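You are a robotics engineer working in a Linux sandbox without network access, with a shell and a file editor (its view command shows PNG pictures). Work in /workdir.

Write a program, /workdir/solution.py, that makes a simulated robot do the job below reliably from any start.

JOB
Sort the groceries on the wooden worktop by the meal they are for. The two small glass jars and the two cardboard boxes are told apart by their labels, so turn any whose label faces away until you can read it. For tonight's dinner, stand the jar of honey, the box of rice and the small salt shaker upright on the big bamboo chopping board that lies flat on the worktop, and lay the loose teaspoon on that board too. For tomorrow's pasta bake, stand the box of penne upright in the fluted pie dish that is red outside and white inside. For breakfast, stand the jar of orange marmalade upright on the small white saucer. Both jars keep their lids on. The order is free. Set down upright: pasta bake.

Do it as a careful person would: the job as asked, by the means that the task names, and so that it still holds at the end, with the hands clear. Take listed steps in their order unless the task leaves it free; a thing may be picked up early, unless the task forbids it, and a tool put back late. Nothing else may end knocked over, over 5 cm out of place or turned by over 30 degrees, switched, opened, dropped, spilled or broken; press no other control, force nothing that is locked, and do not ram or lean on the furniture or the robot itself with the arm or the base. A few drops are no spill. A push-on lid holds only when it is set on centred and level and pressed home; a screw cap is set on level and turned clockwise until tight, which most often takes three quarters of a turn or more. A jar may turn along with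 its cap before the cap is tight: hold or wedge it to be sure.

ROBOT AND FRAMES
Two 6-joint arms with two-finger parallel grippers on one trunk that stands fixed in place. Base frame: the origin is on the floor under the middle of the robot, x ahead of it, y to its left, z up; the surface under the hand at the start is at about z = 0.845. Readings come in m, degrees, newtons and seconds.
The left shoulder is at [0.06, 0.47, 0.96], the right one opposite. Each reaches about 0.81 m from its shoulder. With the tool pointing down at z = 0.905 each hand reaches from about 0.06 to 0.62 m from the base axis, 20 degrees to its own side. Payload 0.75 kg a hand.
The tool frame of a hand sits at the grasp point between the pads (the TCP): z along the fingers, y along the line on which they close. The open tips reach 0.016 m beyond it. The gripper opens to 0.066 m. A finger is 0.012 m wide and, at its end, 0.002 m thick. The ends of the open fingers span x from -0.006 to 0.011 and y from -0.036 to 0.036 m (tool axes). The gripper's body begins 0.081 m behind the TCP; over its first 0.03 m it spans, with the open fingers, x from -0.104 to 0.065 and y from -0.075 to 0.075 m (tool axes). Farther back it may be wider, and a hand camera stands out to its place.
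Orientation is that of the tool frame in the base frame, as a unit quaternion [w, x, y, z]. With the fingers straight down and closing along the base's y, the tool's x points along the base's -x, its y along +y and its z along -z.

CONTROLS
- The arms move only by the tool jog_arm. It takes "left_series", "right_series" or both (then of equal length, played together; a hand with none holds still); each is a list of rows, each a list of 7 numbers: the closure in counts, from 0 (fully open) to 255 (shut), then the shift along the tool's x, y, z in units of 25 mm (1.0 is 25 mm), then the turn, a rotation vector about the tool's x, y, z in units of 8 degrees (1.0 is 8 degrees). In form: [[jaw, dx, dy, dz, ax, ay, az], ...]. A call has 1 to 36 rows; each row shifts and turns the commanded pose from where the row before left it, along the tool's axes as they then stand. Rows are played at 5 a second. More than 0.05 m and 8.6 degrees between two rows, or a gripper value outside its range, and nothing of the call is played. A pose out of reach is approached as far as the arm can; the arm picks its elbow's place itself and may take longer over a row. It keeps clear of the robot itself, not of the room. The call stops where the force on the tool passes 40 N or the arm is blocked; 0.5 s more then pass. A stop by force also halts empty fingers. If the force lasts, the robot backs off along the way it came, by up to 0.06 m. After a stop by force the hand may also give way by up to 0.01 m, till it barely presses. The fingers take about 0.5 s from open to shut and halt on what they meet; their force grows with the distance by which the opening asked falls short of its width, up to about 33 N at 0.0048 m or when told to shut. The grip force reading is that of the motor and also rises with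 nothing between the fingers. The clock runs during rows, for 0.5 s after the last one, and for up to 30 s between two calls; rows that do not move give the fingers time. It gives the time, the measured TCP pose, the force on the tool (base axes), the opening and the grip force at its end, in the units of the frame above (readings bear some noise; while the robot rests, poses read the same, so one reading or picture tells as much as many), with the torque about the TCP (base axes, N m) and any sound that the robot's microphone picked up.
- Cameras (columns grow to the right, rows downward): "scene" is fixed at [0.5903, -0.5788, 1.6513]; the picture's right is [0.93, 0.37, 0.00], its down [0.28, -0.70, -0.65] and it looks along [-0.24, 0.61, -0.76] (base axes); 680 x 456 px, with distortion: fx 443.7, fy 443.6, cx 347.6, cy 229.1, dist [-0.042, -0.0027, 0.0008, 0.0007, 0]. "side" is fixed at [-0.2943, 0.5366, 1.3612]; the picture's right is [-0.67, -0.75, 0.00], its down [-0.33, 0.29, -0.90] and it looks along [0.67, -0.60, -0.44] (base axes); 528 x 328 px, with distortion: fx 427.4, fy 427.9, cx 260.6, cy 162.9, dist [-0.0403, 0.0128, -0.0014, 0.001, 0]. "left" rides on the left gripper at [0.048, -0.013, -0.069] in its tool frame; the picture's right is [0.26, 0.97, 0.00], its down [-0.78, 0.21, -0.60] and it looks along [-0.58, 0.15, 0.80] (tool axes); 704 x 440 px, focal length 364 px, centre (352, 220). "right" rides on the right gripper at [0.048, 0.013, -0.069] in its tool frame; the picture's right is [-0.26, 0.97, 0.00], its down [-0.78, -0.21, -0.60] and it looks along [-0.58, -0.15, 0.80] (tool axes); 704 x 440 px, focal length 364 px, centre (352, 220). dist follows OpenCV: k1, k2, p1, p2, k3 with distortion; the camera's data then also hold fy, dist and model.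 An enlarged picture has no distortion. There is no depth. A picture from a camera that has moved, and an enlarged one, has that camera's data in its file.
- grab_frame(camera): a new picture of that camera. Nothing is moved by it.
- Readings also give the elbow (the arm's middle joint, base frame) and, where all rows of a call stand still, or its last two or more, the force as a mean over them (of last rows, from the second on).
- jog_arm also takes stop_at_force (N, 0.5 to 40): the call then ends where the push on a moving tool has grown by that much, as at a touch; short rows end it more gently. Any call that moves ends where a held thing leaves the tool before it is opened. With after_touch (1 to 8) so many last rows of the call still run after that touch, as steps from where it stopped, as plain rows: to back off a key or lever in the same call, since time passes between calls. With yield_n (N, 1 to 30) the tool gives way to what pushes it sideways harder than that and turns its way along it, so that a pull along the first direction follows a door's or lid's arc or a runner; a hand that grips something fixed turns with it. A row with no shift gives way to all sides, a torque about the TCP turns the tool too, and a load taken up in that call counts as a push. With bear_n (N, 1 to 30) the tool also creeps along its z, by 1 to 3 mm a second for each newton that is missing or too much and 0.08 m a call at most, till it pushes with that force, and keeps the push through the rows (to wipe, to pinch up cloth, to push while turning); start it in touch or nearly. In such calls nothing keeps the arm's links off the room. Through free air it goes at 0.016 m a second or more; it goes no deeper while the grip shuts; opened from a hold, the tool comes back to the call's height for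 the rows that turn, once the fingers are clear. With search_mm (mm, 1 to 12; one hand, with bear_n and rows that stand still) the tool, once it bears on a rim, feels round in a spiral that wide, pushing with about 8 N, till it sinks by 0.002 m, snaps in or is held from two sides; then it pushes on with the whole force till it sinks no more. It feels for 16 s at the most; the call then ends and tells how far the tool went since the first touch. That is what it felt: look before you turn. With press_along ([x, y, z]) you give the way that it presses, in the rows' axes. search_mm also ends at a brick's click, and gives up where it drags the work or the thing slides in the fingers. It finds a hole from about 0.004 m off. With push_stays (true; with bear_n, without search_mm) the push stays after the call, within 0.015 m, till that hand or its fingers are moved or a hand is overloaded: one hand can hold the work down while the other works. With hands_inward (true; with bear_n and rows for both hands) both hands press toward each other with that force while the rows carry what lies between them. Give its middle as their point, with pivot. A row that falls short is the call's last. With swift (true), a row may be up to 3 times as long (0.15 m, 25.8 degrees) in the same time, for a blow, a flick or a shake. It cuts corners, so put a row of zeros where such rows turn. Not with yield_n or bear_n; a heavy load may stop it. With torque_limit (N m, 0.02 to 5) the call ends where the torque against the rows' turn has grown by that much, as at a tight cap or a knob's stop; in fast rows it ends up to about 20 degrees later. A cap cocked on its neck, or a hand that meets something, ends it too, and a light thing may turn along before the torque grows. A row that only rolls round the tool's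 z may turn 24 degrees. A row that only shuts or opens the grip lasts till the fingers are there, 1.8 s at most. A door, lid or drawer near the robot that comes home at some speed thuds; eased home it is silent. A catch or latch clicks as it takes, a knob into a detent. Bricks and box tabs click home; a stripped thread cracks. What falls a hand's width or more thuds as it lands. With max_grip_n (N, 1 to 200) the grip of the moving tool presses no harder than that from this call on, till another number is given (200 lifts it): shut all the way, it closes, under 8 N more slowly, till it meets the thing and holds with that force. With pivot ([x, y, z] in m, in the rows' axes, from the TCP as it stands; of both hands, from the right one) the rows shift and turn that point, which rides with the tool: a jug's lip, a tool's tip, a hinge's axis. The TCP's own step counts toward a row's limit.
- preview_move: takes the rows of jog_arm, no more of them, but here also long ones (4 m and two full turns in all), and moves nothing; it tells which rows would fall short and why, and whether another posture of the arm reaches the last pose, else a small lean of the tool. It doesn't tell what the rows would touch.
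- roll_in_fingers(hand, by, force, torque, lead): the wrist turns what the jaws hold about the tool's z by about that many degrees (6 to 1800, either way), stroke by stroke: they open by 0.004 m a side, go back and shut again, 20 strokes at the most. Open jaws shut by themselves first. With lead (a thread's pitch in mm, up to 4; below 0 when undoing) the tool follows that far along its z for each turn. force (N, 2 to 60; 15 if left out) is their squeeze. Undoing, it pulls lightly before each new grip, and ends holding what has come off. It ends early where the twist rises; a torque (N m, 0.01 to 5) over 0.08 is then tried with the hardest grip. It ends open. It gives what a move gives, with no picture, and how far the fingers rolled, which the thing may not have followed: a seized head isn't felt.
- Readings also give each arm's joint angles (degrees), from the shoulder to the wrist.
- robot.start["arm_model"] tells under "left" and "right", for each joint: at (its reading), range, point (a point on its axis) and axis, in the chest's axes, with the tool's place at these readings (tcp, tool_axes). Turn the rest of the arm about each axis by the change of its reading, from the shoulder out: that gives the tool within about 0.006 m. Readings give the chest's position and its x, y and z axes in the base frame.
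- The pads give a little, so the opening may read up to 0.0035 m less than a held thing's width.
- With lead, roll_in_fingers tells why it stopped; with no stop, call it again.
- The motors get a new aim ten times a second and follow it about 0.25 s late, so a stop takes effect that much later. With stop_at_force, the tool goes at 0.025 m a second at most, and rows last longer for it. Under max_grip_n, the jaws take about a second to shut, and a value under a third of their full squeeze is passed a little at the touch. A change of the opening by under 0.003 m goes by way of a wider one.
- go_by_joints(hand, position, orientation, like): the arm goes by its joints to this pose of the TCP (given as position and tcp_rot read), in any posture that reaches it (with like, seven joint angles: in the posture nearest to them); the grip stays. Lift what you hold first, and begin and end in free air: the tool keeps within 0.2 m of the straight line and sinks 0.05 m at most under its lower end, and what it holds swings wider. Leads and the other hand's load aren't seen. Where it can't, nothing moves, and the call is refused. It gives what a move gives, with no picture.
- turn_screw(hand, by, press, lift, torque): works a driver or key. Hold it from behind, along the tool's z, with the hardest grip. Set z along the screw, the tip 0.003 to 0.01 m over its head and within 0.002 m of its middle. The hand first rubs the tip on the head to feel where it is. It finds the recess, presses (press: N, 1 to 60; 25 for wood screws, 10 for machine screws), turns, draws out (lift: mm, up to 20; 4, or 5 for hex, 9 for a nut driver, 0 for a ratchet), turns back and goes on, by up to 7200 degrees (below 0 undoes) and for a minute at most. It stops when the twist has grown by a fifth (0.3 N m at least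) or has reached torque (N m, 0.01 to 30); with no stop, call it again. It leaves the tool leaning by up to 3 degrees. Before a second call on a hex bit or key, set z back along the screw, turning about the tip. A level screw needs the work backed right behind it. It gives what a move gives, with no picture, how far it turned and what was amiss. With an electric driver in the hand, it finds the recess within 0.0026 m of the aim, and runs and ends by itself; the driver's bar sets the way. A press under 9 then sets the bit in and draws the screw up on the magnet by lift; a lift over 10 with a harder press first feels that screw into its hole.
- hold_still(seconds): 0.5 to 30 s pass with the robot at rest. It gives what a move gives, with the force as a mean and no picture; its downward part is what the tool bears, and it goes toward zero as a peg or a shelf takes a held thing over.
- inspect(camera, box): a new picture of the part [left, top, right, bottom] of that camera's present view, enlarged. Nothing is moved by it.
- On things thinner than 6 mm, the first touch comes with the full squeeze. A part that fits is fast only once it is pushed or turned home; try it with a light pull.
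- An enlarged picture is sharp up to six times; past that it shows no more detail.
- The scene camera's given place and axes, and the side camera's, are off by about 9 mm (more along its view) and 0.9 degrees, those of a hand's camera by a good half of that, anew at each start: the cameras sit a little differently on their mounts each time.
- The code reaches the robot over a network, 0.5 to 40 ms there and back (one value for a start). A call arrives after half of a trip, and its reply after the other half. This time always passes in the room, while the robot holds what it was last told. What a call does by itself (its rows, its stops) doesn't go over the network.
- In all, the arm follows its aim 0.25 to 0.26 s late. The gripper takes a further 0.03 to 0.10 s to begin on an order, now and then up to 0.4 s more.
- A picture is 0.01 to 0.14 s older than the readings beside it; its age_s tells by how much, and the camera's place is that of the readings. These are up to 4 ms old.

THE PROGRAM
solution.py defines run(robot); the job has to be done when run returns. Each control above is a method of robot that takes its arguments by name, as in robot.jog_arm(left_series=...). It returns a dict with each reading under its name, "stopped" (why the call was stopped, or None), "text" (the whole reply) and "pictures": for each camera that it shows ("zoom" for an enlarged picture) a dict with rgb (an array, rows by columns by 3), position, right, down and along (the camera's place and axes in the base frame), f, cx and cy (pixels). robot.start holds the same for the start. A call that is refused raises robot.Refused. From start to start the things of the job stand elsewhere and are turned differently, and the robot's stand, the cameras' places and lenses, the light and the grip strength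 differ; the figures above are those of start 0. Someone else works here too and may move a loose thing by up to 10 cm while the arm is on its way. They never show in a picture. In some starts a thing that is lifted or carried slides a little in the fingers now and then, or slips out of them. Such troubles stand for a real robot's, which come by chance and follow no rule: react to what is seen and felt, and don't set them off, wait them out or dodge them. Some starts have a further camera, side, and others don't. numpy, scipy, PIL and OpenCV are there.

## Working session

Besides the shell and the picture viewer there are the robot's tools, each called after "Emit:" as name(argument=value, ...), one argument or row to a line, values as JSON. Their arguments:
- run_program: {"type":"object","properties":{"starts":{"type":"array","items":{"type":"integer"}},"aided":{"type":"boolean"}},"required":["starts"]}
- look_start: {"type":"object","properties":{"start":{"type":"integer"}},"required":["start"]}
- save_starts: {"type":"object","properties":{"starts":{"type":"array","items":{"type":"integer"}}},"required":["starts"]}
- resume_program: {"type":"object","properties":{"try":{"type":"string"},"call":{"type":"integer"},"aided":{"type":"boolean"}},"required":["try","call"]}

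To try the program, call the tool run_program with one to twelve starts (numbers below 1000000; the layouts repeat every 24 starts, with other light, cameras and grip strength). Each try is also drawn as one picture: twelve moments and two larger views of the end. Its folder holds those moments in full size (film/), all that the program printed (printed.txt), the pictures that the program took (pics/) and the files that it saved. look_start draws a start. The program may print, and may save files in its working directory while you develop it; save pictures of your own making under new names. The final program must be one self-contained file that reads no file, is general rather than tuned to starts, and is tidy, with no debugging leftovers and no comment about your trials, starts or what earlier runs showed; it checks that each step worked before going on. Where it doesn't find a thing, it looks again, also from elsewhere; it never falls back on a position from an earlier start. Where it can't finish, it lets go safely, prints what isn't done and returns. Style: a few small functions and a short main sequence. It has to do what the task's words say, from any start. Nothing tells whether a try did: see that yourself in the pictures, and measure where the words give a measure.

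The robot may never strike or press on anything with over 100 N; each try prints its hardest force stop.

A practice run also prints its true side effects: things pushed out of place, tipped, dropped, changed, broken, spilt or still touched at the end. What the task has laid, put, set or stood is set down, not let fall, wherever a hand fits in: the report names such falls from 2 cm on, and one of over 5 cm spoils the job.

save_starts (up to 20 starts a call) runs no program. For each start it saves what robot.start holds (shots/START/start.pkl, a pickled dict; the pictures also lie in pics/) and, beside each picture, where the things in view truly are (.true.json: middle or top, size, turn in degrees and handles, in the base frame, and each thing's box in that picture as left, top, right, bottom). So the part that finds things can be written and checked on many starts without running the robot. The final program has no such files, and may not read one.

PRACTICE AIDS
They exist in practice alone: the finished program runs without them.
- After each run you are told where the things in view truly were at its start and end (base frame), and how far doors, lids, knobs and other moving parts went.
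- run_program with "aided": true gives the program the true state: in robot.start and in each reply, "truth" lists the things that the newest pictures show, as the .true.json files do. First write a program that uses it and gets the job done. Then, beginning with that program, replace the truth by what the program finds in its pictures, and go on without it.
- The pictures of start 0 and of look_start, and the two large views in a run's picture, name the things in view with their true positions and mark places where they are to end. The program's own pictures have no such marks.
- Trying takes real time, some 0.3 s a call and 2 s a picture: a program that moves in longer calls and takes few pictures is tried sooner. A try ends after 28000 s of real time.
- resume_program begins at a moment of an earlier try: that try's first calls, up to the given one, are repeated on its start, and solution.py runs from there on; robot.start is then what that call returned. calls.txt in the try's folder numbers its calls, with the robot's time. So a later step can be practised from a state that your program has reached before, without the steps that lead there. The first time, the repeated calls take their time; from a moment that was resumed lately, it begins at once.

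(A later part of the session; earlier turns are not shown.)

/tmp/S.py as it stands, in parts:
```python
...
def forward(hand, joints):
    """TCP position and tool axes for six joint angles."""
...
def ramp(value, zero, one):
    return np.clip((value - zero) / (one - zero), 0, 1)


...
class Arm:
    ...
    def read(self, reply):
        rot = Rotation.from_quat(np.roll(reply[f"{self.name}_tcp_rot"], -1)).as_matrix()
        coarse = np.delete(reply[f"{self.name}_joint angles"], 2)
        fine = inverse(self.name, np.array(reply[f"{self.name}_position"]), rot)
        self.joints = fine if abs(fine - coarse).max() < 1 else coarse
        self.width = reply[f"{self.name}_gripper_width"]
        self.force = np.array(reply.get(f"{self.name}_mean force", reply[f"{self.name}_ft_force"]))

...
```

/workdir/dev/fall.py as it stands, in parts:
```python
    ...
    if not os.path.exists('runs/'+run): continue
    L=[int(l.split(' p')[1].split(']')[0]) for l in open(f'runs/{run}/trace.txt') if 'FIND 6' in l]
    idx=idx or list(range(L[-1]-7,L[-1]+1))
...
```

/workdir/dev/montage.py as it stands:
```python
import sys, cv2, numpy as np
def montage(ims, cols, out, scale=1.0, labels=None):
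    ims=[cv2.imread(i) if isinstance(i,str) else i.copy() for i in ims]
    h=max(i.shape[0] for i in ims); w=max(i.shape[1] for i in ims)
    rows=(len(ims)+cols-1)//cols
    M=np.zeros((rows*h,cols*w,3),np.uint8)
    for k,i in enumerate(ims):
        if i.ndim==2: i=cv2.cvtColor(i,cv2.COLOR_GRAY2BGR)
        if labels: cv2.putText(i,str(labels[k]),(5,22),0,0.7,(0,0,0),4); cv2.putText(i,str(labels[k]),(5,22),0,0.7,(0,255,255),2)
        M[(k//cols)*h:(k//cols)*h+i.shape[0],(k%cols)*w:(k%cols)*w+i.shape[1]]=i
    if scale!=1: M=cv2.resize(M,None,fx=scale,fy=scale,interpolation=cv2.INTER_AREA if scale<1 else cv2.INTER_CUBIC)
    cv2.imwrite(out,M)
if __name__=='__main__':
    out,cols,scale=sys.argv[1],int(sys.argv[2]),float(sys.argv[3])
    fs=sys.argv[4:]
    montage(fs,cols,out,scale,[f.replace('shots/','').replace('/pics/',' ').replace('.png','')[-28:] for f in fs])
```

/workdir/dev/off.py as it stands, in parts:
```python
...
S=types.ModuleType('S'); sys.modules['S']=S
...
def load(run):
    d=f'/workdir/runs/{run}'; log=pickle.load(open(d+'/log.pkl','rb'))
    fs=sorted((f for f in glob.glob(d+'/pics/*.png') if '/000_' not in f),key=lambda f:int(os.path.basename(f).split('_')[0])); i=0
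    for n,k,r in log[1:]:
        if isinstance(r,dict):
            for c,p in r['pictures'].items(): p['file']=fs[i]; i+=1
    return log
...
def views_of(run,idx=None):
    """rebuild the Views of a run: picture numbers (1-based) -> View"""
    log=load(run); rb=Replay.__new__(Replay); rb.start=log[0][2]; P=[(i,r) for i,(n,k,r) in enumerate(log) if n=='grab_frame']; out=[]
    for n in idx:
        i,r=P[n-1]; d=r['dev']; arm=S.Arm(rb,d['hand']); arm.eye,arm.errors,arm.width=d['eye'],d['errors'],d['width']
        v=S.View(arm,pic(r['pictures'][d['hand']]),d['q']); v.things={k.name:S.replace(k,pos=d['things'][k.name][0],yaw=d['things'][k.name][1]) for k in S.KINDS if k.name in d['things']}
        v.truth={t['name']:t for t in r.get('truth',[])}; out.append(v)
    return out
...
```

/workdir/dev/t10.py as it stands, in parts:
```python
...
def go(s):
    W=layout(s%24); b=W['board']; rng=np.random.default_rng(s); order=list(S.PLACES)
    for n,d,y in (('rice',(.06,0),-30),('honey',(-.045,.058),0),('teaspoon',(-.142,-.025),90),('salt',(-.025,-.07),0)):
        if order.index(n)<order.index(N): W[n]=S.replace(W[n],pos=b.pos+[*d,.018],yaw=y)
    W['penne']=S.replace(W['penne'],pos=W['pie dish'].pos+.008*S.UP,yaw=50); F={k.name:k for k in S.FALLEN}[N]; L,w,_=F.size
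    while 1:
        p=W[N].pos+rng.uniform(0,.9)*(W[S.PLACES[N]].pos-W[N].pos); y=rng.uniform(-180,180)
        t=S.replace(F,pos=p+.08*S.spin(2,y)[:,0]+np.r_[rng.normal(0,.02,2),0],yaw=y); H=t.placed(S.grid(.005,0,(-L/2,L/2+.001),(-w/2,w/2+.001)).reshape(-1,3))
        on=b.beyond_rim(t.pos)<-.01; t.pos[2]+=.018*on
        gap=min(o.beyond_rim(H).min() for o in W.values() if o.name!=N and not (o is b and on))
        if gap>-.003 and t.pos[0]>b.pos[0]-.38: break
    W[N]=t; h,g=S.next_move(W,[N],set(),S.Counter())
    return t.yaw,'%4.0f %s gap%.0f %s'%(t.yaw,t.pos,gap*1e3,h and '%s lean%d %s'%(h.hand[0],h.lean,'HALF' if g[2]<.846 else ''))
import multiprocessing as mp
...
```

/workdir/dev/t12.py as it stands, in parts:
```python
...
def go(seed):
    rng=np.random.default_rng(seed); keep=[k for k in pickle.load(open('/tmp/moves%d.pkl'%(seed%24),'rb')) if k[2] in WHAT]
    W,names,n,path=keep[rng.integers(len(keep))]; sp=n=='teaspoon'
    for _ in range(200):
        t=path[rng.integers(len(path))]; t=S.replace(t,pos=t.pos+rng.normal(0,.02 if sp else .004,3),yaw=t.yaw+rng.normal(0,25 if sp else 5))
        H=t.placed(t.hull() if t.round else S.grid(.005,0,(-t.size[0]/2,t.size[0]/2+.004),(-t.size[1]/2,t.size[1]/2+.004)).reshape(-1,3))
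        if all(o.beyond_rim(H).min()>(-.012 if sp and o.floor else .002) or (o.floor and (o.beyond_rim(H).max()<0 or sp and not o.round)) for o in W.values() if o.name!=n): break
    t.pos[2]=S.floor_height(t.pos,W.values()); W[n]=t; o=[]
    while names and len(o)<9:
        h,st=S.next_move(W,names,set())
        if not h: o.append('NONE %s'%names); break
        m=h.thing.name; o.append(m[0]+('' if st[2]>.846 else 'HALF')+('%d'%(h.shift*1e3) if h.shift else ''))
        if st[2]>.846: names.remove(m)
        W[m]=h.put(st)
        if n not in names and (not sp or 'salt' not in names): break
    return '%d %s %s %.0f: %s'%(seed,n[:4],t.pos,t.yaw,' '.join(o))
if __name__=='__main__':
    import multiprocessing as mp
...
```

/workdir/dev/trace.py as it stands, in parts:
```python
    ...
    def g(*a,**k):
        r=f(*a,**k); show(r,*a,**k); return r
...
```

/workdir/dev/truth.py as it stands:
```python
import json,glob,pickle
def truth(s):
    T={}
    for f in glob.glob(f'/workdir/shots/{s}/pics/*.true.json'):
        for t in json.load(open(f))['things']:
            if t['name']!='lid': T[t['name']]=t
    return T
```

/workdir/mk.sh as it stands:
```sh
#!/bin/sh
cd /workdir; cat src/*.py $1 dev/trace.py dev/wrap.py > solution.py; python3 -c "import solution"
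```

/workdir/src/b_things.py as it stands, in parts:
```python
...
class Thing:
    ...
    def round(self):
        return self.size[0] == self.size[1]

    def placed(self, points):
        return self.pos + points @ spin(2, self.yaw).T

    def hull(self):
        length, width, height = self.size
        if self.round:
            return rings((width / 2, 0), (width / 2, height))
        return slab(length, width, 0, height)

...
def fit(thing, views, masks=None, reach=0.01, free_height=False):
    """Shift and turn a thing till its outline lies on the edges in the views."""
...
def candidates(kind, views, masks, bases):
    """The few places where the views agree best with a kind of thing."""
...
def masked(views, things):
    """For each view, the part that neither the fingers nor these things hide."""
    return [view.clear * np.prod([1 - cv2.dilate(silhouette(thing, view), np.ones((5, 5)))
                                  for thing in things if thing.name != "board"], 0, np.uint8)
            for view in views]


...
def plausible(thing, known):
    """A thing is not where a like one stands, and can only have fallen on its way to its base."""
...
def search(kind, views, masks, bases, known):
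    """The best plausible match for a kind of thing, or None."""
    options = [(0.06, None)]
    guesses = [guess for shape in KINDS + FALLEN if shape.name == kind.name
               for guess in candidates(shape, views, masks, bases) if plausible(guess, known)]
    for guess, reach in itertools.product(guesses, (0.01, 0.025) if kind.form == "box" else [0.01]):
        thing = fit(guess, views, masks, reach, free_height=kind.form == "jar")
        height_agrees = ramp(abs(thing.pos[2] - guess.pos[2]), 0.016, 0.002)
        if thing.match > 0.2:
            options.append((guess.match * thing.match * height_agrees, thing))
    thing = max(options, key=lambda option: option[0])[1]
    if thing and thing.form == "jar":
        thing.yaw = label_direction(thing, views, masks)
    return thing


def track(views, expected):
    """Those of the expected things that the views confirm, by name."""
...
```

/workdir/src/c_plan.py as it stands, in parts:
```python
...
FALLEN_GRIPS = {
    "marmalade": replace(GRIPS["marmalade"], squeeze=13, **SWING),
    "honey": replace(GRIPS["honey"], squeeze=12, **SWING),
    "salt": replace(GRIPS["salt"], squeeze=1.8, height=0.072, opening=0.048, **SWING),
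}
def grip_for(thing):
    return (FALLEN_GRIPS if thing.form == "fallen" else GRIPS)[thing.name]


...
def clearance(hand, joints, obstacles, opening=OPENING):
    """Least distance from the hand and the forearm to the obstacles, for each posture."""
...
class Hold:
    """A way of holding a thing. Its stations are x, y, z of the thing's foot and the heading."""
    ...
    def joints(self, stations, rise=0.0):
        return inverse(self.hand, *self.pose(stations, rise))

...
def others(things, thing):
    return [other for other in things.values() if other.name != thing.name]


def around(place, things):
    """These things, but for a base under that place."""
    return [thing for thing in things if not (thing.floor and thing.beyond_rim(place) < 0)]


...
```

```bash
cd /workdir && cat > /tmp/e.py <<'E'
import sys; sys.path.insert(0,'dev'); from ed import *
sub('dev/t10.py',"""    return t.yaw,""","""    if not h:
        im=np.full((300,300,3),255,np.uint8); P=lambda p:np.int32(np.c_[150-(p[:,1]-t.pos[1])*600,150-(p[:,0]-t.pos[0])*600])
        for o in W.values(): cv2.polylines(im,[cv2.convexHull(P(o.placed(o.hull())))],1,(0,0,255) if o is t else (0,0,0))
        cv2.circle(im,tuple(map(int,P(t.placed(np.array([[L/2-.012,0,0]])))[0])),4,(255,0,0),-1)
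        gr=S.grip_for(t); B=max((float(S.clearance(hd,np.array([(H:=S.Hold(hd,t,t.yaw+a,l,0)).joints(H.start),H.joints(H.start,.065)]),S.around(t.pos,S.others(W,t)),gr.opening).min()),hd,l,a) for hd in S.SIDE for l in gr.leans for a in (0,180))
        cv2.putText(im,'%.3f %s %d %d'%B,(5,15),0,.5,0); cv2.imwrite('/tmp/n_%s_%d.png'%(N,s),im)
    return t.yaw,""")
E
python3 /tmp/e.py; rm -f /tmp/n_*; OMP_NUM_THREADS=1 WHAT=salt timeout 250 python3 dev/t10.py 2>&1 | tail -1; python3 -c "
import sys,glob; sys.path.insert(0,'dev'); from montage import *; montage(sorted(glob.glob('/tmp/n_*')),5,'/tmp/m.png')"
```

```text
salt 15 1
```

View /tmp/m.png

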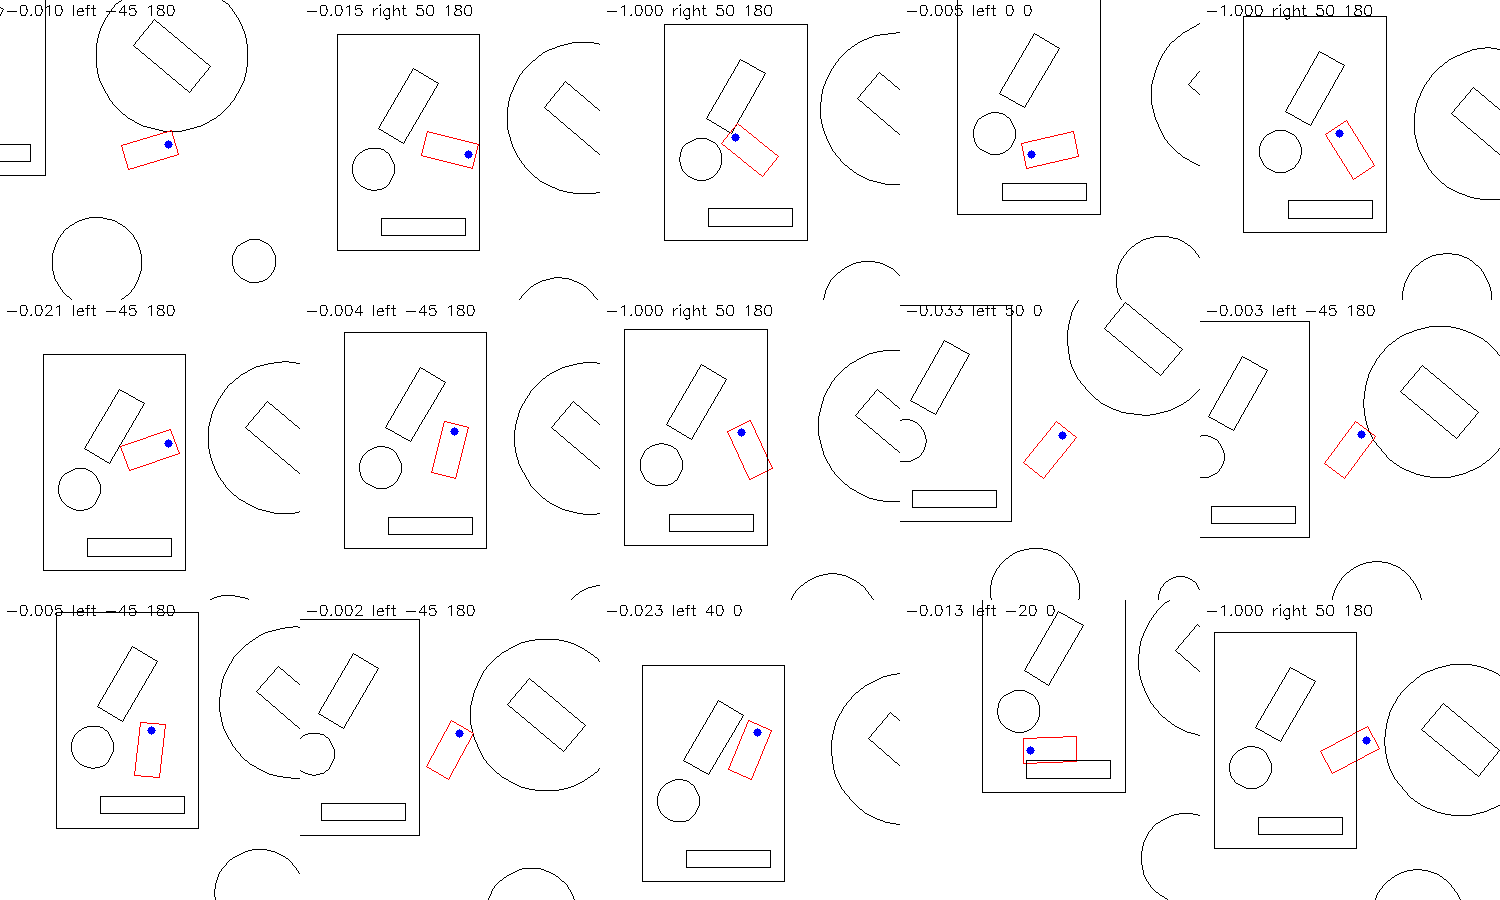

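Emit:
run_program(
  starts=[55,56,58,62,65,66],
  aided=true,
)

```text
start 55: the program ran to its end; ended at 488 s after 321 calls; force stops 0; side effects: none; picture: runs/031_start55/film.png
truly, at the start (base frame, m): honey jar middle [0.349, 0.131, 0.893], turned 17.0 degrees; bamboo chopping board middle [0.59, 0.17, 0.854], turned -90.0 degrees; fragrant rice box middle [0.355, 0.351, 0.93], turned 156.0 degrees; salt shaker middle [0.248, 0.107, 0.889], turned 115.0 degrees; teaspoon middle [0.293, 0.261, 0.852], turned -9.0 degrees; pasta box middle [0.42, -0.16, 0.94], turned -90.0 degrees; pie dish middle [0.631, -0.113, 0.867], turned 180.0 degrees; orange marmalade jar middle [0.283, -0.23, 0.896], turned 158.0 degrees; saucer middle [0.294, -0.021, 0.855], turned -83.0 degrees; lid middle [0.283, -0.23, 0.944], turned 158.0 degrees; lid middle [0.349, 0.131, 0.937], turned 17.0 degrees; sponge middle [0.52, -0.37, 0.861]
truly, at the end (base frame, m): honey jar middle [0.349, 0.131, 0.893], turned 17.0 degrees; bamboo chopping board middle [0.59, 0.17, 0.854], turned -90.0 degrees; fragrant rice box middle [0.654, 0.168, 0.948], turned 135.0 degrees; salt shaker middle [0.247, 0.159, 0.889], turned 126.0 degrees; teaspoon middle [0.485, 0.143, 0.87], turned -61.0 degrees; pasta box middle [0.633, -0.113, 0.947], turned -121.0 degrees; pie dish middle [0.631, -0.113, 0.867], turned 180.0 degrees; orange marmalade jar middle [0.293, -0.02, 0.903], turned -176.0 degrees; saucer middle [0.294, -0.021, 0.855], turned -83.0 degrees; spray bottle trigger middle [0.516, -0.507, 1.07], turned to -0.0 degrees (shut 0.0, open 20.0)
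truly, parts that move: spray bottle trigger turns from 0 (shut) to 20 (open) degrees: -0 at the start, -0 to -0 on the way, -0 at the end; kitchen scale tare button slides from 0 (shut) to 2 (open) mm: -0 at the start, -0 to -0 on the way, -0 at the end; top drawer slides from 0 (shut) to 475 (open) mm: 0 at the start, 0 to 0 on the way, 0 at the end; left double base unit door turns from 0 (shut) to 108 (open) degrees: 0 at the start, 0 to 0 on the way, 0 at the end; second drawer slides from 0 (shut) to 475 (open) mm: 0 at the start, 0 to 0 on the way, 0 at the end; right double base unit door turns from 0 (shut) to 108 (open) degrees: 0 at the start, 0 to 0 on the way, 0 at the end
cannot lay honey
laid salt ('fallen', 92) tilt 93 [0.249, 0.172, 0.864]
salt: it slipped out of the fingers
step salt ('shaker', 0) tilt 0 [0.247, 0.159, 0.889]
laid marm ('fallen', 314) tilt 90 [0.354, -0.295, 0.88]
step marm ('jar', 0) tilt 0 [0.293, -0.02, 0.903]
real s 707 cpu 87

start 56: the program ran to its end; ended at 639 s after 407 calls; force stops 0; side effects: none; picture: runs/031_start56/film.png
truly, at the start (base frame, m): honey jar middle [0.407, 0.166, 0.893], turned -86.0 degrees; bamboo chopping board middle [0.64, 0.22, 0.854], turned -90.0 degrees; fragrant rice box middle [0.408, 0.351, 0.93], turned -83.0 degrees; salt shaker middle [0.322, 0.045, 0.889], turned -85.0 degrees; teaspoon middle [0.322, 0.231, 0.852], turned -102.0 degrees; pasta box middle [0.47, -0.11, 0.94], turned -90.0 degrees; pie dish middle [0.644, -0.072, 0.867], turned 177.0 degrees; orange marmalade jar middle [0.322, -0.257, 0.896], turned 86.0 degrees; saucer middle [0.325, -0.094, 0.855], turned -101.0 degrees; lid middle [0.407, 0.166, 0.937], turned -86.0 degrees; lid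 middle [0.322, -0.257, 0.944], turned 86.0 degrees; sponge middle [0.57, -0.32, 0.861]
truly, at the end (base frame, m): honey jar middle [0.401, 0.258, 0.893], turned -103.0 degrees; bamboo chopping board middle [0.64, 0.22, 0.854], turned -90.0 degrees; fragrant rice box middle [0.7, 0.218, 0.948], turned -29.0 degrees; salt shaker middle [0.525, 0.232, 0.907], turned -117.0 degrees; teaspoon middle [0.558, 0.176, 0.87], turned -150.0 degrees; pasta box middle [0.644, -0.069, 0.947], turned -120.0 degrees; pie dish middle [0.644, -0.072, 0.867], turned 177.0 degrees; orange marmalade jar middle [0.318, -0.097, 0.903], turned 108.0 degrees; saucer middle [0.325, -0.094, 0.855], turned -101.0 degrees; spray bottle trigger middle [0.566, -0.457, 1.07], turned to -0.0 degrees (shut 0.0, open 20.0)
truly, parts that move: spray bottle trigger turns from 0 (shut) to 20 (open) degrees: -0 at the start, -0 to -0 on the way, -0 at the end; top drawer slides from 0 (shut) to 475 (open) mm: 0 at the start, 0 to 0 on the way, 0 at the end; kitchen scale tare button slides from 0 (shut) to 2 (open) mm: -0 at the start, -0 to -0 on the way, -0 at the end; left double base unit door turns from 0 (shut) to 108 (open) degrees: 0 at the start, 0 to 0 on the way, 0 at the end; right double base unit door turns from 0 (shut) to 108 (open) degrees: 0 at the start, 0 to 0 on the way, 0 at the end
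laid hone ('fallen', 87) tilt 90 [0.403, 0.254, 0.88]
honey: it slipped out of the fingers
step hone ('jar', 160) tilt 0 [0.401, 0.258, 0.893]
laid salt ('fallen', 93) tilt 93 [0.332, 0.11, 0.864]
step salt ('shaker', 0) tilt 0 [0.525, 0.232, 0.907]
laid marm ('fallen', 16) tilt 90 [0.411, -0.23, 0.88]
step marm ('jar', 30) tilt 0 [0.318, -0.097, 0.903]
real s 960 cpu 109

start 58: the program ran to its end; ended at 419 s after 286 calls; force stops 0; side effects: none; picture: runs/031_start58/film.png
truly, at the start (base frame, m): honey jar middle [0.36, 0.1, 0.893], turned -90.0 degrees; bamboo chopping board middle [0.59, 0.12, 0.854], turned -90.0 degrees; fragrant rice box middle [0.307, 0.332, 0.93], turned -107.0 degrees; salt shaker middle [0.437, -0.045, 0.889], turned 2.0 degrees; teaspoon middle [0.254, 0.161, 0.852], turned -53.0 degrees; pasta box middle [0.432, -0.192, 0.94], turned -95.0 degrees; pie dish middle [0.714, -0.219, 0.867], turned -88.0 degrees; orange marmalade jar middle [0.282, -0.281, 0.896], turned 115.0 degrees; saucer middle [0.291, -0.039, 0.855], turned -175.0 degrees; lid middle [0.36, 0.1, 0.937], turned -90.0 degrees; lid middle [0.282, -0.281, 0.944], turned 115.0 degrees
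truly, at the end (base frame, m): honey jar middle [0.364, 0.175, 0.893], turned -83.0 degrees; bamboo chopping board middle [0.59, 0.12, 0.854], turned -90.0 degrees; fragrant rice box middle [0.652, 0.119, 0.948], turned 165.0 degrees; salt shaker middle [0.437, -0.045, 0.889], turned 2.0 degrees; teaspoon middle [0.508, 0.096, 0.87], turned -29.0 degrees; pasta box middle [0.715, -0.217, 0.947], turned -135.0 degrees; pie dish middle [0.714, -0.219, 0.867], turned -88.0 degrees; orange marmalade jar middle [0.288, -0.038, 0.903], turned 103.0 degrees; saucer middle [0.291, -0.039, 0.855], turned -175.0 degrees; spray bottle trigger middle [0.516, -0.557, 1.07], turned to -0.0 degrees (shut 0.0, open 20.0)
truly, parts that move: spray bottle trigger turns from 0 (shut) to 20 (open) degrees: -0 at the start, -0 to -0 on the way, -0 at the end; kitchen scale tare button slides from 0 (shut) to 2 (open) mm: -0 at the start, -0 to -0 on the way, -0 at the end; top drawer slides from 0 (shut) to 475 (open) mm: 0 at the start, 0 to 0 on the way, 0 at the end; left double base unit door turns from 0 (shut) to 108 (open) degrees: 0 at the start, 0 to 0 on the way, 0 at the end; right double base unit door turns from 0 (shut) to 108 (open) degrees: 0 at the start, 0 to 0 on the way, 0 at the end
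laid hone ('jar', 185) tilt 0 [0.364, 0.175, 0.893]
cannot lay salt
laid marm ('fallen', 2) tilt 90 [0.375, -0.275, 0.881]
step marm ('jar', 0) tilt 0 [0.288, -0.038, 0.903]
real s 676 cpu 74

start 62: the program ran to its end; ended at 661 s after 410 calls; force stops 0; side effects: none; picture: runs/031_start62/film.png
truly, at the start (base frame, m): honey jar middle [0.331, 0.168, 0.893], turned 179.0 degrees; bamboo chopping board middle [0.59, 0.17, 0.854], turned -90.0 degrees; fragrant rice box middle [0.34, 0.301, 0.93], turned 0.0 degrees; salt shaker middle [0.373, 0.078, 0.889], turned -99.0 degrees; teaspoon middle [0.26, 0.13, 0.852], turned -90.0 degrees; pasta box middle [0.437, -0.175, 0.94], turned 91.0 degrees; pie dish middle [0.619, -0.11, 0.867], turned -85.0 degrees; orange marmalade jar middle [0.261, -0.299, 0.896], turned -96.0 degrees; saucer middle [0.3, -0.05, 0.855], turned -90.0 degrees; lid middle [0.331, 0.168, 0.937], turned 179.0 degrees; lid middle [0.261, -0.299, 0.944], turned -96.0 degrees; egg middle [0.3, 0.56, 0.866], turned -90.0 degrees
truly, at the end (base frame, m): honey jar middle [0.518, 0.135, 0.911], turned 107.0 degrees; bamboo chopping board middle [0.59, 0.17, 0.854], turned -90.0 degrees; fragrant rice box middle [0.531, 0.206, 0.948], turned -15.0 degrees; salt shaker middle [0.339, 0.082, 0.889], turned -109.0 degrees; teaspoon middle [0.442, 0.146, 0.87], turned 90.0 degrees; pasta box middle [0.619, -0.109, 0.947], turned 59.0 degrees; pie dish middle [0.619, -0.11, 0.867], turned -85.0 degrees; orange marmalade jar middle [0.329, -0.237, 0.896], turned -93.0 degrees; saucer middle [0.3, -0.05, 0.855], turned -90.0 degrees; spray bottle trigger middle [0.515, -0.508, 1.07], turned to -0.0 degrees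 (shut 0.0, open 20.0)
truly, parts that move: spray bottle trigger turns from 0 (shut) to 20 (open) degrees: -0 at the start, -0 to -0 on the way, -0 at the end; second drawer slides from 0 (shut) to 475 (open) mm: 0 at the start, 0 to 0 on the way, 0 at the end; kitchen scale tare button slides from 0 (shut) to 2 (open) mm: -0 at the start, -0 to -0 on the way, -0 at the end; left double base unit door turns from 0 (shut) to 108 (open) degrees: 0 at the start, 0 to 0 on the way, 0 at the end; right double base unit door turns from 0 (shut) to 108 (open) degrees: 0 at the start, 0 to 0 on the way, 0 at the end
laid hone ('fallen', 89) tilt 90 [0.332, 0.254, 0.88]
step hone ('jar', 30) tilt 0 [0.518, 0.135, 0.911]
laid salt ('fallen', 183) tilt 93 [0.309, 0.08, 0.863]
salt: it slipped out of the fingers
step salt ('shaker', 0) tilt 0 [0.339, 0.082, 0.889]
laid marm ('fallen', 47) tilt 90 [0.325, -0.238, 0.881]
marmalade: it slipped out of the fingers
step marm ('jar', 175) tilt 0 [0.329, -0.237, 0.896]
real s 981 cpu 116

start 65: the program ran to its end; ended at 473 s after 320 calls; force stops 0; side effects: none; picture: runs/031_start65/film.png
truly, at the start (base frame, m): honey jar middle [0.396, 0.209, 0.893], turned -27.0 degrees; bamboo chopping board middle [0.64, 0.22, 0.854], turned -90.0 degrees; fragrant rice box middle [0.429, 0.434, 0.93], turned 82.0 degrees; salt shaker middle [0.474, 0.057, 0.889], turned 51.0 degrees; teaspoon middle [0.294, 0.189, 0.852], turned 92.0 degrees; pasta box middle [0.47, -0.11, 0.94], turned -90.0 degrees; pie dish middle [0.669, -0.087, 0.867], turned -85.0 degrees; orange marmalade jar middle [0.318, -0.135, 0.896], turned -80.0 degrees; saucer middle [0.35, 0.0, 0.855], turned -90.0 degrees; lid middle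 [0.318, -0.135, 0.944], turned -80.0 degrees; lid middle [0.396, 0.209, 0.937], turned -27.0 degrees
truly, at the end (base frame, m): honey jar middle [0.355, 0.273, 0.893], turned -59.0 degrees; bamboo chopping board middle [0.64, 0.22, 0.854], turned -90.0 degrees; fragrant rice box middle [0.698, 0.217, 0.948], turned 150.0 degrees; salt shaker middle [0.474, 0.057, 0.889], turned 51.0 degrees; teaspoon middle [0.517, 0.198, 0.87], turned -104.0 degrees; pasta box middle [0.672, -0.084, 0.947], turned -135.0 degrees; pie dish middle [0.669, -0.087, 0.867], turned -85.0 degrees; orange marmalade jar middle [0.349, -0.007, 0.903], turned -74.0 degrees; saucer middle [0.35, 0.0, 0.855], turned -90.0 degrees; spray bottle trigger middle [0.565, -0.458, 1.07], turned to -0.0 degrees (shut 0.0, open 20.0); lid middle [0.355, 0.273, 0.937], turned -59.0 degrees
truly, parts that move: spray bottle trigger turns from 0 (shut) to 20 (open) degrees: -0 at the start, -0 to -0 on the way, -0 at the end; kitchen scale tare button slides from 0 (shut) to 2 (open) mm: -0 at the start, -0 to -0 on the way, -0 at the end; top drawer slides from 0 (shut) to 475 (open) mm: 0 at the start, 0 to 0 on the way, 0 at the end; left double base unit door turns from 0 (shut) to 108 (open) degrees: 0 at the start, 0 to 0 on the way, 0 at the end; right double base unit door turns from 0 (shut) to 108 (open) degrees: 0 at the start, 0 to 0 on the way, 0 at the end
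laid hone ('fallen', 119) tilt 90 [0.351, 0.281, 0.88]
honey: it slipped out of the fingers
step hone ('jar', 210) tilt 0 [0.355, 0.273, 0.893]
cannot lay salt
laid marm ('fallen', 285) tilt 90 [0.34, -0.22, 0.881]
step marm ('jar', 285) tilt 0 [0.349, -0.007, 0.903]
real s 740 cpu 84

start 66: the program ran to its end; ended at 475 s after 320 calls; force stops 0; side effects: none; picture: runs/031_start66/film.png
truly, at the start (base frame, m): honey jar middle [0.346, 0.217, 0.893], turned 92.0 degrees; bamboo chopping board middle [0.59, 0.22, 0.854], turned -90.0 degrees; fragrant rice box middle [0.414, 0.384, 0.93], turned -178.0 degrees; salt shaker middle [0.427, 0.056, 0.889], turned -149.0 degrees; teaspoon middle [0.267, 0.328, 0.852], turned 81.0 degrees; pasta box middle [0.445, -0.046, 0.94], turned -90.0 degrees; pie dish middle [0.631, -0.103, 0.867], turned -4.0 degrees; orange marmalade jar middle [0.324, -0.17, 0.896], turned 95.0 degrees; saucer middle [0.3, 0.0, 0.855], turned -90.0 degrees; spray bottle trigger middle [0.516, -0.457, 1.07], turned to -0.0 degrees (shut 0.0, open 20.0); lid middle [0.346, 0.217, 0.937], turned 92.0 degrees; spray bottle middle [0.55, -0.47, 0.98], turned -20.0 degrees; lid middle [0.324, -0.17, 0.944], turned 94.0 degrees; sponge middle [0.52, -0.32, 0.861]
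truly, at the end (base frame, m): honey jar middle [0.551, 0.279, 0.911], turned 42.0 degrees; bamboo chopping board middle [0.59, 0.22, 0.854], turned -90.0 degrees; fragrant rice box middle [0.65, 0.214, 0.948], turned 178.0 degrees; salt shaker middle [0.427, 0.056, 0.889], turned -149.0 degrees; teaspoon middle [0.447, 0.192, 0.87], turned 89.0 degrees; pasta box middle [0.635, -0.105, 0.947], turned -121.0 degrees; pie dish middle [0.631, -0.103, 0.867], turned -4.0 degrees; orange marmalade jar middle [0.302, -0.008, 0.903], turned 104.0 degrees; saucer middle [0.3, 0.0, 0.855], turned -90.0 degrees; spray bottle trigger middle [0.516, -0.457, 1.07], turned to -0.0 degrees (shut 0.0, open 20.0)
truly, parts that move: spray bottle trigger turns from 0 (shut) to 20 (open) degrees: -0 at the start, -0 to -0 on the way, -0 at the end; top drawer slides from 0 (shut) to 475 (open) mm: 0 at the start, 0 to 0 on the way, 0 at the end; left double base unit door turns from 0 (shut) to 108 (open) degrees: 0 at the start, 0 to 0 on the way, 0 at the end; second drawer slides from 0 (shut) to 475 (open) mm: 0 at the start, 0 to 0 on the way, 0 at the end; right double base unit door turns from 0 (shut) to 108 (open) degrees: 0 at the start, 0 to 0 on the way, 0 at the end
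laid hone ('fallen', 225) tilt 91 [0.277, 0.151, 0.879]
step hone ('jar', 180) tilt 0 [0.551, 0.279, 0.911]
cannot lay salt
laid marm ('fallen', 289) tilt 90 [0.342, -0.253, 0.881]
step marm ('jar', 285) tilt 0 [0.302, -0.008, 0.903]
real s 776 cpu 83
```

```bash
cd /workdir && cat > dev/sw.py <<'E'
from off import *
for d in sorted(glob.glob('/workdir/runs/%s_*'%sys.argv[1])):
    log=load(os.path.basename(d))
    for i,(n,k,r) in enumerate(log):
        if k.get('max_grip_n') in [g.squeeze for g in S.FALLEN_GRIPS.values()]:
            h=[a for a in k if 'series' in a][0][:-7]
            def pad(j):
                r=log[j][2]; R=S.Rotation.from_quat(np.roll(r[h+'_tcp_rot'],-1)).as_matrix(); dv=r['dev']; p,R=S.forward(h,dv['q']+dv['errors']); return p+R@S.PAD,np.degrees(np.arccos(-R[2,2]))*np.sign(R[2,0])
            T=lambda j:[(t['name'][:4],t['tilt'],round(1e3*(pad(j)[0][2]-t['centre'][2]))) for t in log[j][2]['truth'] if t['name'] in('salt shaker','honey jar','orange marmalade jar') and np.linalg.norm(np.array(t['centre'])-log[j][2][h+'_position'])<.11]
            print(d[-2:],i,'lean %.0f'%pad(i)[1],[log[j][2][h+'_grip_force'] for j in (i,i+1)],T(i),T(i+1),[str(log[j][2]['stopped'])[:18] for j in (i+1,i+5)],len(log[i+1][1][h+'_series']))
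E
python3 dev/sw.py 031
```

```text
Traceback (most recent call last):
  File "/workdir/dev/sw.py", line 10, in <module>
    print(d[-2:],i,'lean %.0f'%pad(i)[1],[log[j][2][h+'_grip_force'] for j in (i,i+1)],T(i),T(i+1),[str(log[j][2]['stopped'])[:18] for j in (i+1,i+5)],len(log[i+1][1][h+'_series']))
                               ~~~^^^
  File "/workdir/dev/sw.py", line 8, in pad
    r=log[j][2]; R=S.Rotation.from_quat(np.roll(r[h+'_tcp_rot'],-1)).as_matrix(); dv=r['dev']; p,R=S.forward(h,dv['q']+dv['errors']); return p+R@S.PAD,np.degrees(np.arccos(-R[2,2]))*np.sign(R[2,0])
                                                                                     ~^^^^^^^
KeyError: 'dev'
```

```bash
cd /workdir && sed -i "s/dv=r\['dev'\]/dv=r.get('dev') or log[j-1][2]['dev']/" dev/sw.py; python3 dev/sw.py 031
```

```text
55 213 lean -20 [3.7, 0.0] [('salt', 93, -5)] [('salt', 0, 80)] ['stopped in row 18 ', 'None'] 18
55 291 lean -20 [12.3, 12.2] [('oran', 90, -7)] [('oran', 3, 43)] ['None', 'None'] 20
56 178 lean 20 [13.6, 0.5] [('hone', 90, -7)] [('hone', 0, 83)] ['stopped in row 19 ', 'None'] 19
56 289 lean 20 [2.1, 2.8] [('salt', 93, -6)] [('salt', 22, 23)] ['None', 'None'] 17
56 379 lean 0 [12.5, 12.4] [('oran', 90, -7)] [('oran', 1, 46)] ['None', 'None'] 20
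58 256 lean 0 [10.1, 13.4] [('oran', 90, -7)] [('oran', 3, 46)] ['None', 'None'] 20
62 195 lean -45 [11.6, 11.8] [('hone', 90, -7)] [('hone', 11, 43)] ['None', 'None'] 19
62 306 lean -45 [3.5, 0.3] [('salt', 93, -3)] [('salt', 0, 24)] ['stopped in row 10 ', 'None'] 22
62 382 lean 0 [11.3, 0.1] [('oran', 90, -8)] [('oran', 0, 75)] ['stopped in row 18 ', 'None'] 20
65 179 lean 20 [11.8, 0.2] [('hone', 90, -8)] [('hone', 0, 75)] ['stopped in row 17 ', 'None'] 19
65 293 lean 20 [12.0, 11.8] [('oran', 90, -7)] [('oran', 11, 47)] ['None', 'None'] 20
66 181 lean -20 [10.0, 9.7] [('hone', 90, -8)] [('hone', 5, 37)] ['None', 'None'] 19
66 293 lean 20 [11.5, 11.9] [('oran', 90, -7)] [('oran', 11, 44)] ['None', 'None'] 20
```

```bash
cd /workdir && cat > dev/fp.py <<'E'
"""scores of the standing and the fallen shapes in the later looks of earlier runs"""
from off import *
import re, multiprocessing as mp
def go(run):
    ps=[int(m) for m in re.findall(r'p(\d+)\] FIND 6',open(f'runs/{run}/trace.txt').read())]; out=[]
    for p in ps[:1]+ps[1:][-1:]:
        try: vs=views_of(run,[p-7,p-6,p-5,p-4,p-2,p-1])
        except Exception as e: continue
        W=vs[0].things; o=[]
        for n in ('marmalade','honey','salt'):
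            kept=S.track(vs,{k:t for k,t in W.items() if k!=n}); masks=S.masked(vs,[t for k,t in kept.items() if list(S.KIND).index(k)<list(S.KIND).index(n)]); sc=[]
            for shape in [s for s in S.KINDS+S.FALLEN if s.name==n]:
                b=[0]
                for g in S.candidates(shape,vs,masks,kept.values()):
                    if S.plausible(g,kept):
                        t=S.fit(g,vs,masks,0.01,free_height=n!='salt')
                        if t.match>.2: b.append(g.match*t.match*S.ramp(abs(t.pos[2]-g.pos[2]),.016,.002))
                sc.append(max(b))
            o+=sc
        out.append((run,p,np.array(o)))
    return out
runs=[os.path.basename(d) for a in sys.argv[1:] for d in sorted(glob.glob('runs/%s_*'%a))]
R=sum(mp.Pool(2).map(go,runs),[]); M=np.array([r[2] for r in R]); print(len(M),'min',M.min(0),'max',M.max(0))
for r in R:
    if (r[2][1::2]>0.045).any() or (r[2][::2]<.12).any(): print(*r)
E
OMP_NUM_THREADS=1 timeout 560 python3 dev/fp.py 019 021 022 026 | tail -30
```

```text
multiprocessing.pool.RemoteTraceback: 
"""
Traceback (most recent call last):
  File "/workdir/dev/fp.py", line 5, in go
    ps=[int(m) for m in re.findall(r'p(\d+)\] FIND 6',open(f'runs/{run}/trace.txt').read())]; out=[]
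                                                      ~~~~^^^^^^^^^^^^^^^^^^^^^^^^^
FileNotFoundError: [Errno 2] No such file or directory: 'runs/022_start102/trace.txt'
"""

The above exception was the direct cause of the following exception:

Traceback (most recent call last):
  File "/workdir/dev/fp.py", line 23, in <module>
    R=sum(mp.Pool(2).map(go,runs),[]); M=np.array([r[2] for r in R]); print(len(M),'min',M.min(0),'max',M.max(0))
          ~~~~~~~~~~~~~~^^^^^^^^^
FileNotFoundError: [Errno 2] No such file or directory: 'runs/022_start102/trace.txt'
```

```bash
cd /workdir && OMP_NUM_THREADS=1 timeout 570 python3 dev/fp.py 017 018 019 021 026 2>&1 | tail -30
```

```text
13 min [0.188 0.    0.    0.    0.    0.   ] max [0.519 0.186 0.503 0.282 0.405 0.17 ]
018_start32 27 [0.266 0.    0.379 0.029 0.137 0.064]
018_start32 242 [0.257 0.    0.074 0.    0.    0.076]
019_start32 73 [0.471 0.    0.418 0.002 0.274 0.17 ]
021_start52 45 [0.519 0.055 0.503 0.038 0.389 0.   ]
026_start57 37 [0.486 0.046 0.464 0.03  0.365 0.   ]
026_start57 134 [0.504 0.    0.459 0.    0.365 0.075]
026_start84 46 [0.445 0.186 0.    0.282 0.363 0.   ]
026_start84 255 [0.474 0.14  0.012 0.234 0.405 0.   ]
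```

```bash
cd /workdir && sed -i 's/for p in ps\[:1\]+ps\[1:\]\[-1:\]:/for p in ps:/' dev/fp.py && OMP_NUM_THREADS=1 timeout 570 python3 dev/fp.py 020 030 031 2>&1 | tail -50 | sed 's/_start/ /'
```

```text
47 min [0. 0. 0. 0. 0. 0.] max [0.526 0.19  0.536 0.229 0.401 0.435]
020 18 33 [0.395 0.    0.402 0.    0.064 0.34 ]
020 18 54 [0.386 0.    0.402 0.    0.049 0.435]
020 33 39 [0.519 0.012 0.438 0.018 0.046 0.326]
020 37 33 [0.352 0.    0.087 0.    0.092 0.271]
020 37 55 [0.355 0.    0.306 0.    0.073 0.231]
020 37 73 [0.35  0.    0.105 0.    0.    0.386]
020 37 83 [0.352 0.    0.074 0.007 0.    0.368]
020 37 94 [0.346 0.    0.097 0.    0.    0.367]
020 41 33 [0.415 0.026 0.432 0.    0.094 0.259]
020 41 54 [0.412 0.023 0.435 0.    0.092 0.256]
020 41 76 [0.401 0.022 0.429 0.    0.302 0.114]
030 55 46 [0.354 0.038 0.441 0.02  0.302 0.086]
030 55 55 [0.355 0.039 0.434 0.019 0.049 0.258]
030 55 69 [0.358 0.039 0.441 0.019 0.    0.307]
030 55 82 [0.362 0.04  0.429 0.02  0.    0.315]
030 55 100 [0.009 0.173 0.425 0.02  0.401 0.   ]
030 56 45 [0.473 0.17  0.    0.191 0.335 0.08 ]
030 56 71 [0.473 0.006 0.451 0.001 0.069 0.213]
030 56 89 [0.    0.143 0.449 0.    0.376 0.   ]
030 58 63 [0.    0.145 0.532 0.01  0.341 0.07 ]
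030 62 47 [0.437 0.149 0.023 0.165 0.343 0.   ]
030 62 70 [0.437 0.    0.384 0.    0.    0.269]
030 62 80 [0.44  0.    0.383 0.    0.356 0.062]
030 62 90 [0.    0.137 0.376 0.    0.344 0.   ]
031 55 51 [0.35  0.    0.425 0.019 0.05  0.258]
031 55 62 [0.349 0.04  0.431 0.02  0.266 0.075]
031 55 72 [0.008 0.16  0.421 0.019 0.26  0.076]
031 56 44 [0.468 0.164 0.    0.184 0.329 0.071]
031 56 55 [0.477 0.003 0.454 0.    0.332 0.074]
031 56 71 [0.474 0.011 0.456 0.    0.067 0.219]
031 56 85 [0.481 0.005 0.469 0.    0.324 0.069]
031 56 94 [0.    0.143 0.455 0.    0.318 0.07 ]
031 58 45 [0.485 0.    0.53  0.01  0.33  0.068]
031 58 62 [0.    0.14  0.532 0.    0.333 0.   ]
031 62 41 [0.422 0.041 0.418 0.034 0.337 0.082]
031 62 51 [0.441 0.147 0.    0.165 0.334 0.079]
031 62 76 [0.44  0.    0.206 0.    0.    0.412]
031 62 98 [0.01  0.142 0.243 0.    0.312 0.072]
031 62 108 [0.439 0.    0.27  0.    0.32  0.085]
031 65 45 [0.507 0.161 0.    0.202 0.355 0.073]
031 65 73 [0.    0.167 0.486 0.    0.348 0.   ]
031 66 44 [0.394 0.19  0.    0.229 0.353 0.066]
031 66 70 [0.    0.168 0.39  0.015 0.349 0.   ]
```

```bash
cd /workdir && cat > /tmp/e.py <<'E'
import sys; sys.path.insert(0,'dev'); from ed import *
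sub(B,'''        height_agrees = ramp(abs(thing.pos[2] - guess.pos[2]), 0.016, 0.002)
''','''        height_agrees = ramp(abs(thing.pos[2] - guess.pos[2]), 0.016, 0.002)
        odds = 0.65 if thing.form == "fallen" else 1
''','guess.match * thing.match * height_agrees,','odds * guess.match * thing.match * height_agrees,')
E
python3 /tmp/e.py; ./mk.sh; cat src/*.py | awk 'length>100'; cat src/*.py | wc -l; python3 -m pyflakes <(cat src/*.py) 2>&1 | head -3; OMP_NUM_THREADS=1 python3 dev/t9.py 0 9 12 25 30 31 | cut -c1-200
```

```text
1334
python3.13: No module named pyflakes
0 [0.59 0.22] p 7 r58 | r 3 l50 >-45 (5,0) | h 2 l30 >-60 (-4,5) | t 3 l-15 >-90 (-12,-2) | s 2 l30 >0 (-2,-7) | Tm 1 | m 2 r0 20s
9 [0.59 0.12] p 6 r40 | r 3 l58 >-45 (5,0) | Th 4 | h 2 l30 >0 (-4,5) | t 3 l0 >90 (-14,-2) | s 4 l40 >-15 (-4,-7) | m 2 r0 15s
12 [0.59 0.17] p 6 r50 | r 3 l50 >-15 (5,0) | h 3 l30 >0 (-4,5) | t 3 l0 >90 (-14,-2) | s 3 l40 >0 (-2,-7) | Tm 0 | m 2 r0 18s
25 [0.59 0.22] p 7 r66 | r 3 l50 >0 (5,0) | h 2 l15 >-45 (-4,5) | t 2 l0 >90 (-14,-2) | s 4 l40 >15 (-2,-7) | m 2 r15 22s
30 [0.69 0.17] p 10 r66 | r 9 l58 >-15 (1,2) | h 7 l30 >0 (-8,5) | t 11 l-30 >-180 (-8,-6) | s 11 l40 >30 (-12,0) | Tm 1 | m 2 r15 11s
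31 [0.59 0.17] p 7 r66 | r 4 l50 >-45 (5,0) | Th 3 | h 3 l30 >0 (-4,5) | t 3 l0 >90 (-14,-2) | s 3 l40 >0 (-2,-7) | Tm 0 | m 2 r0 20s
```

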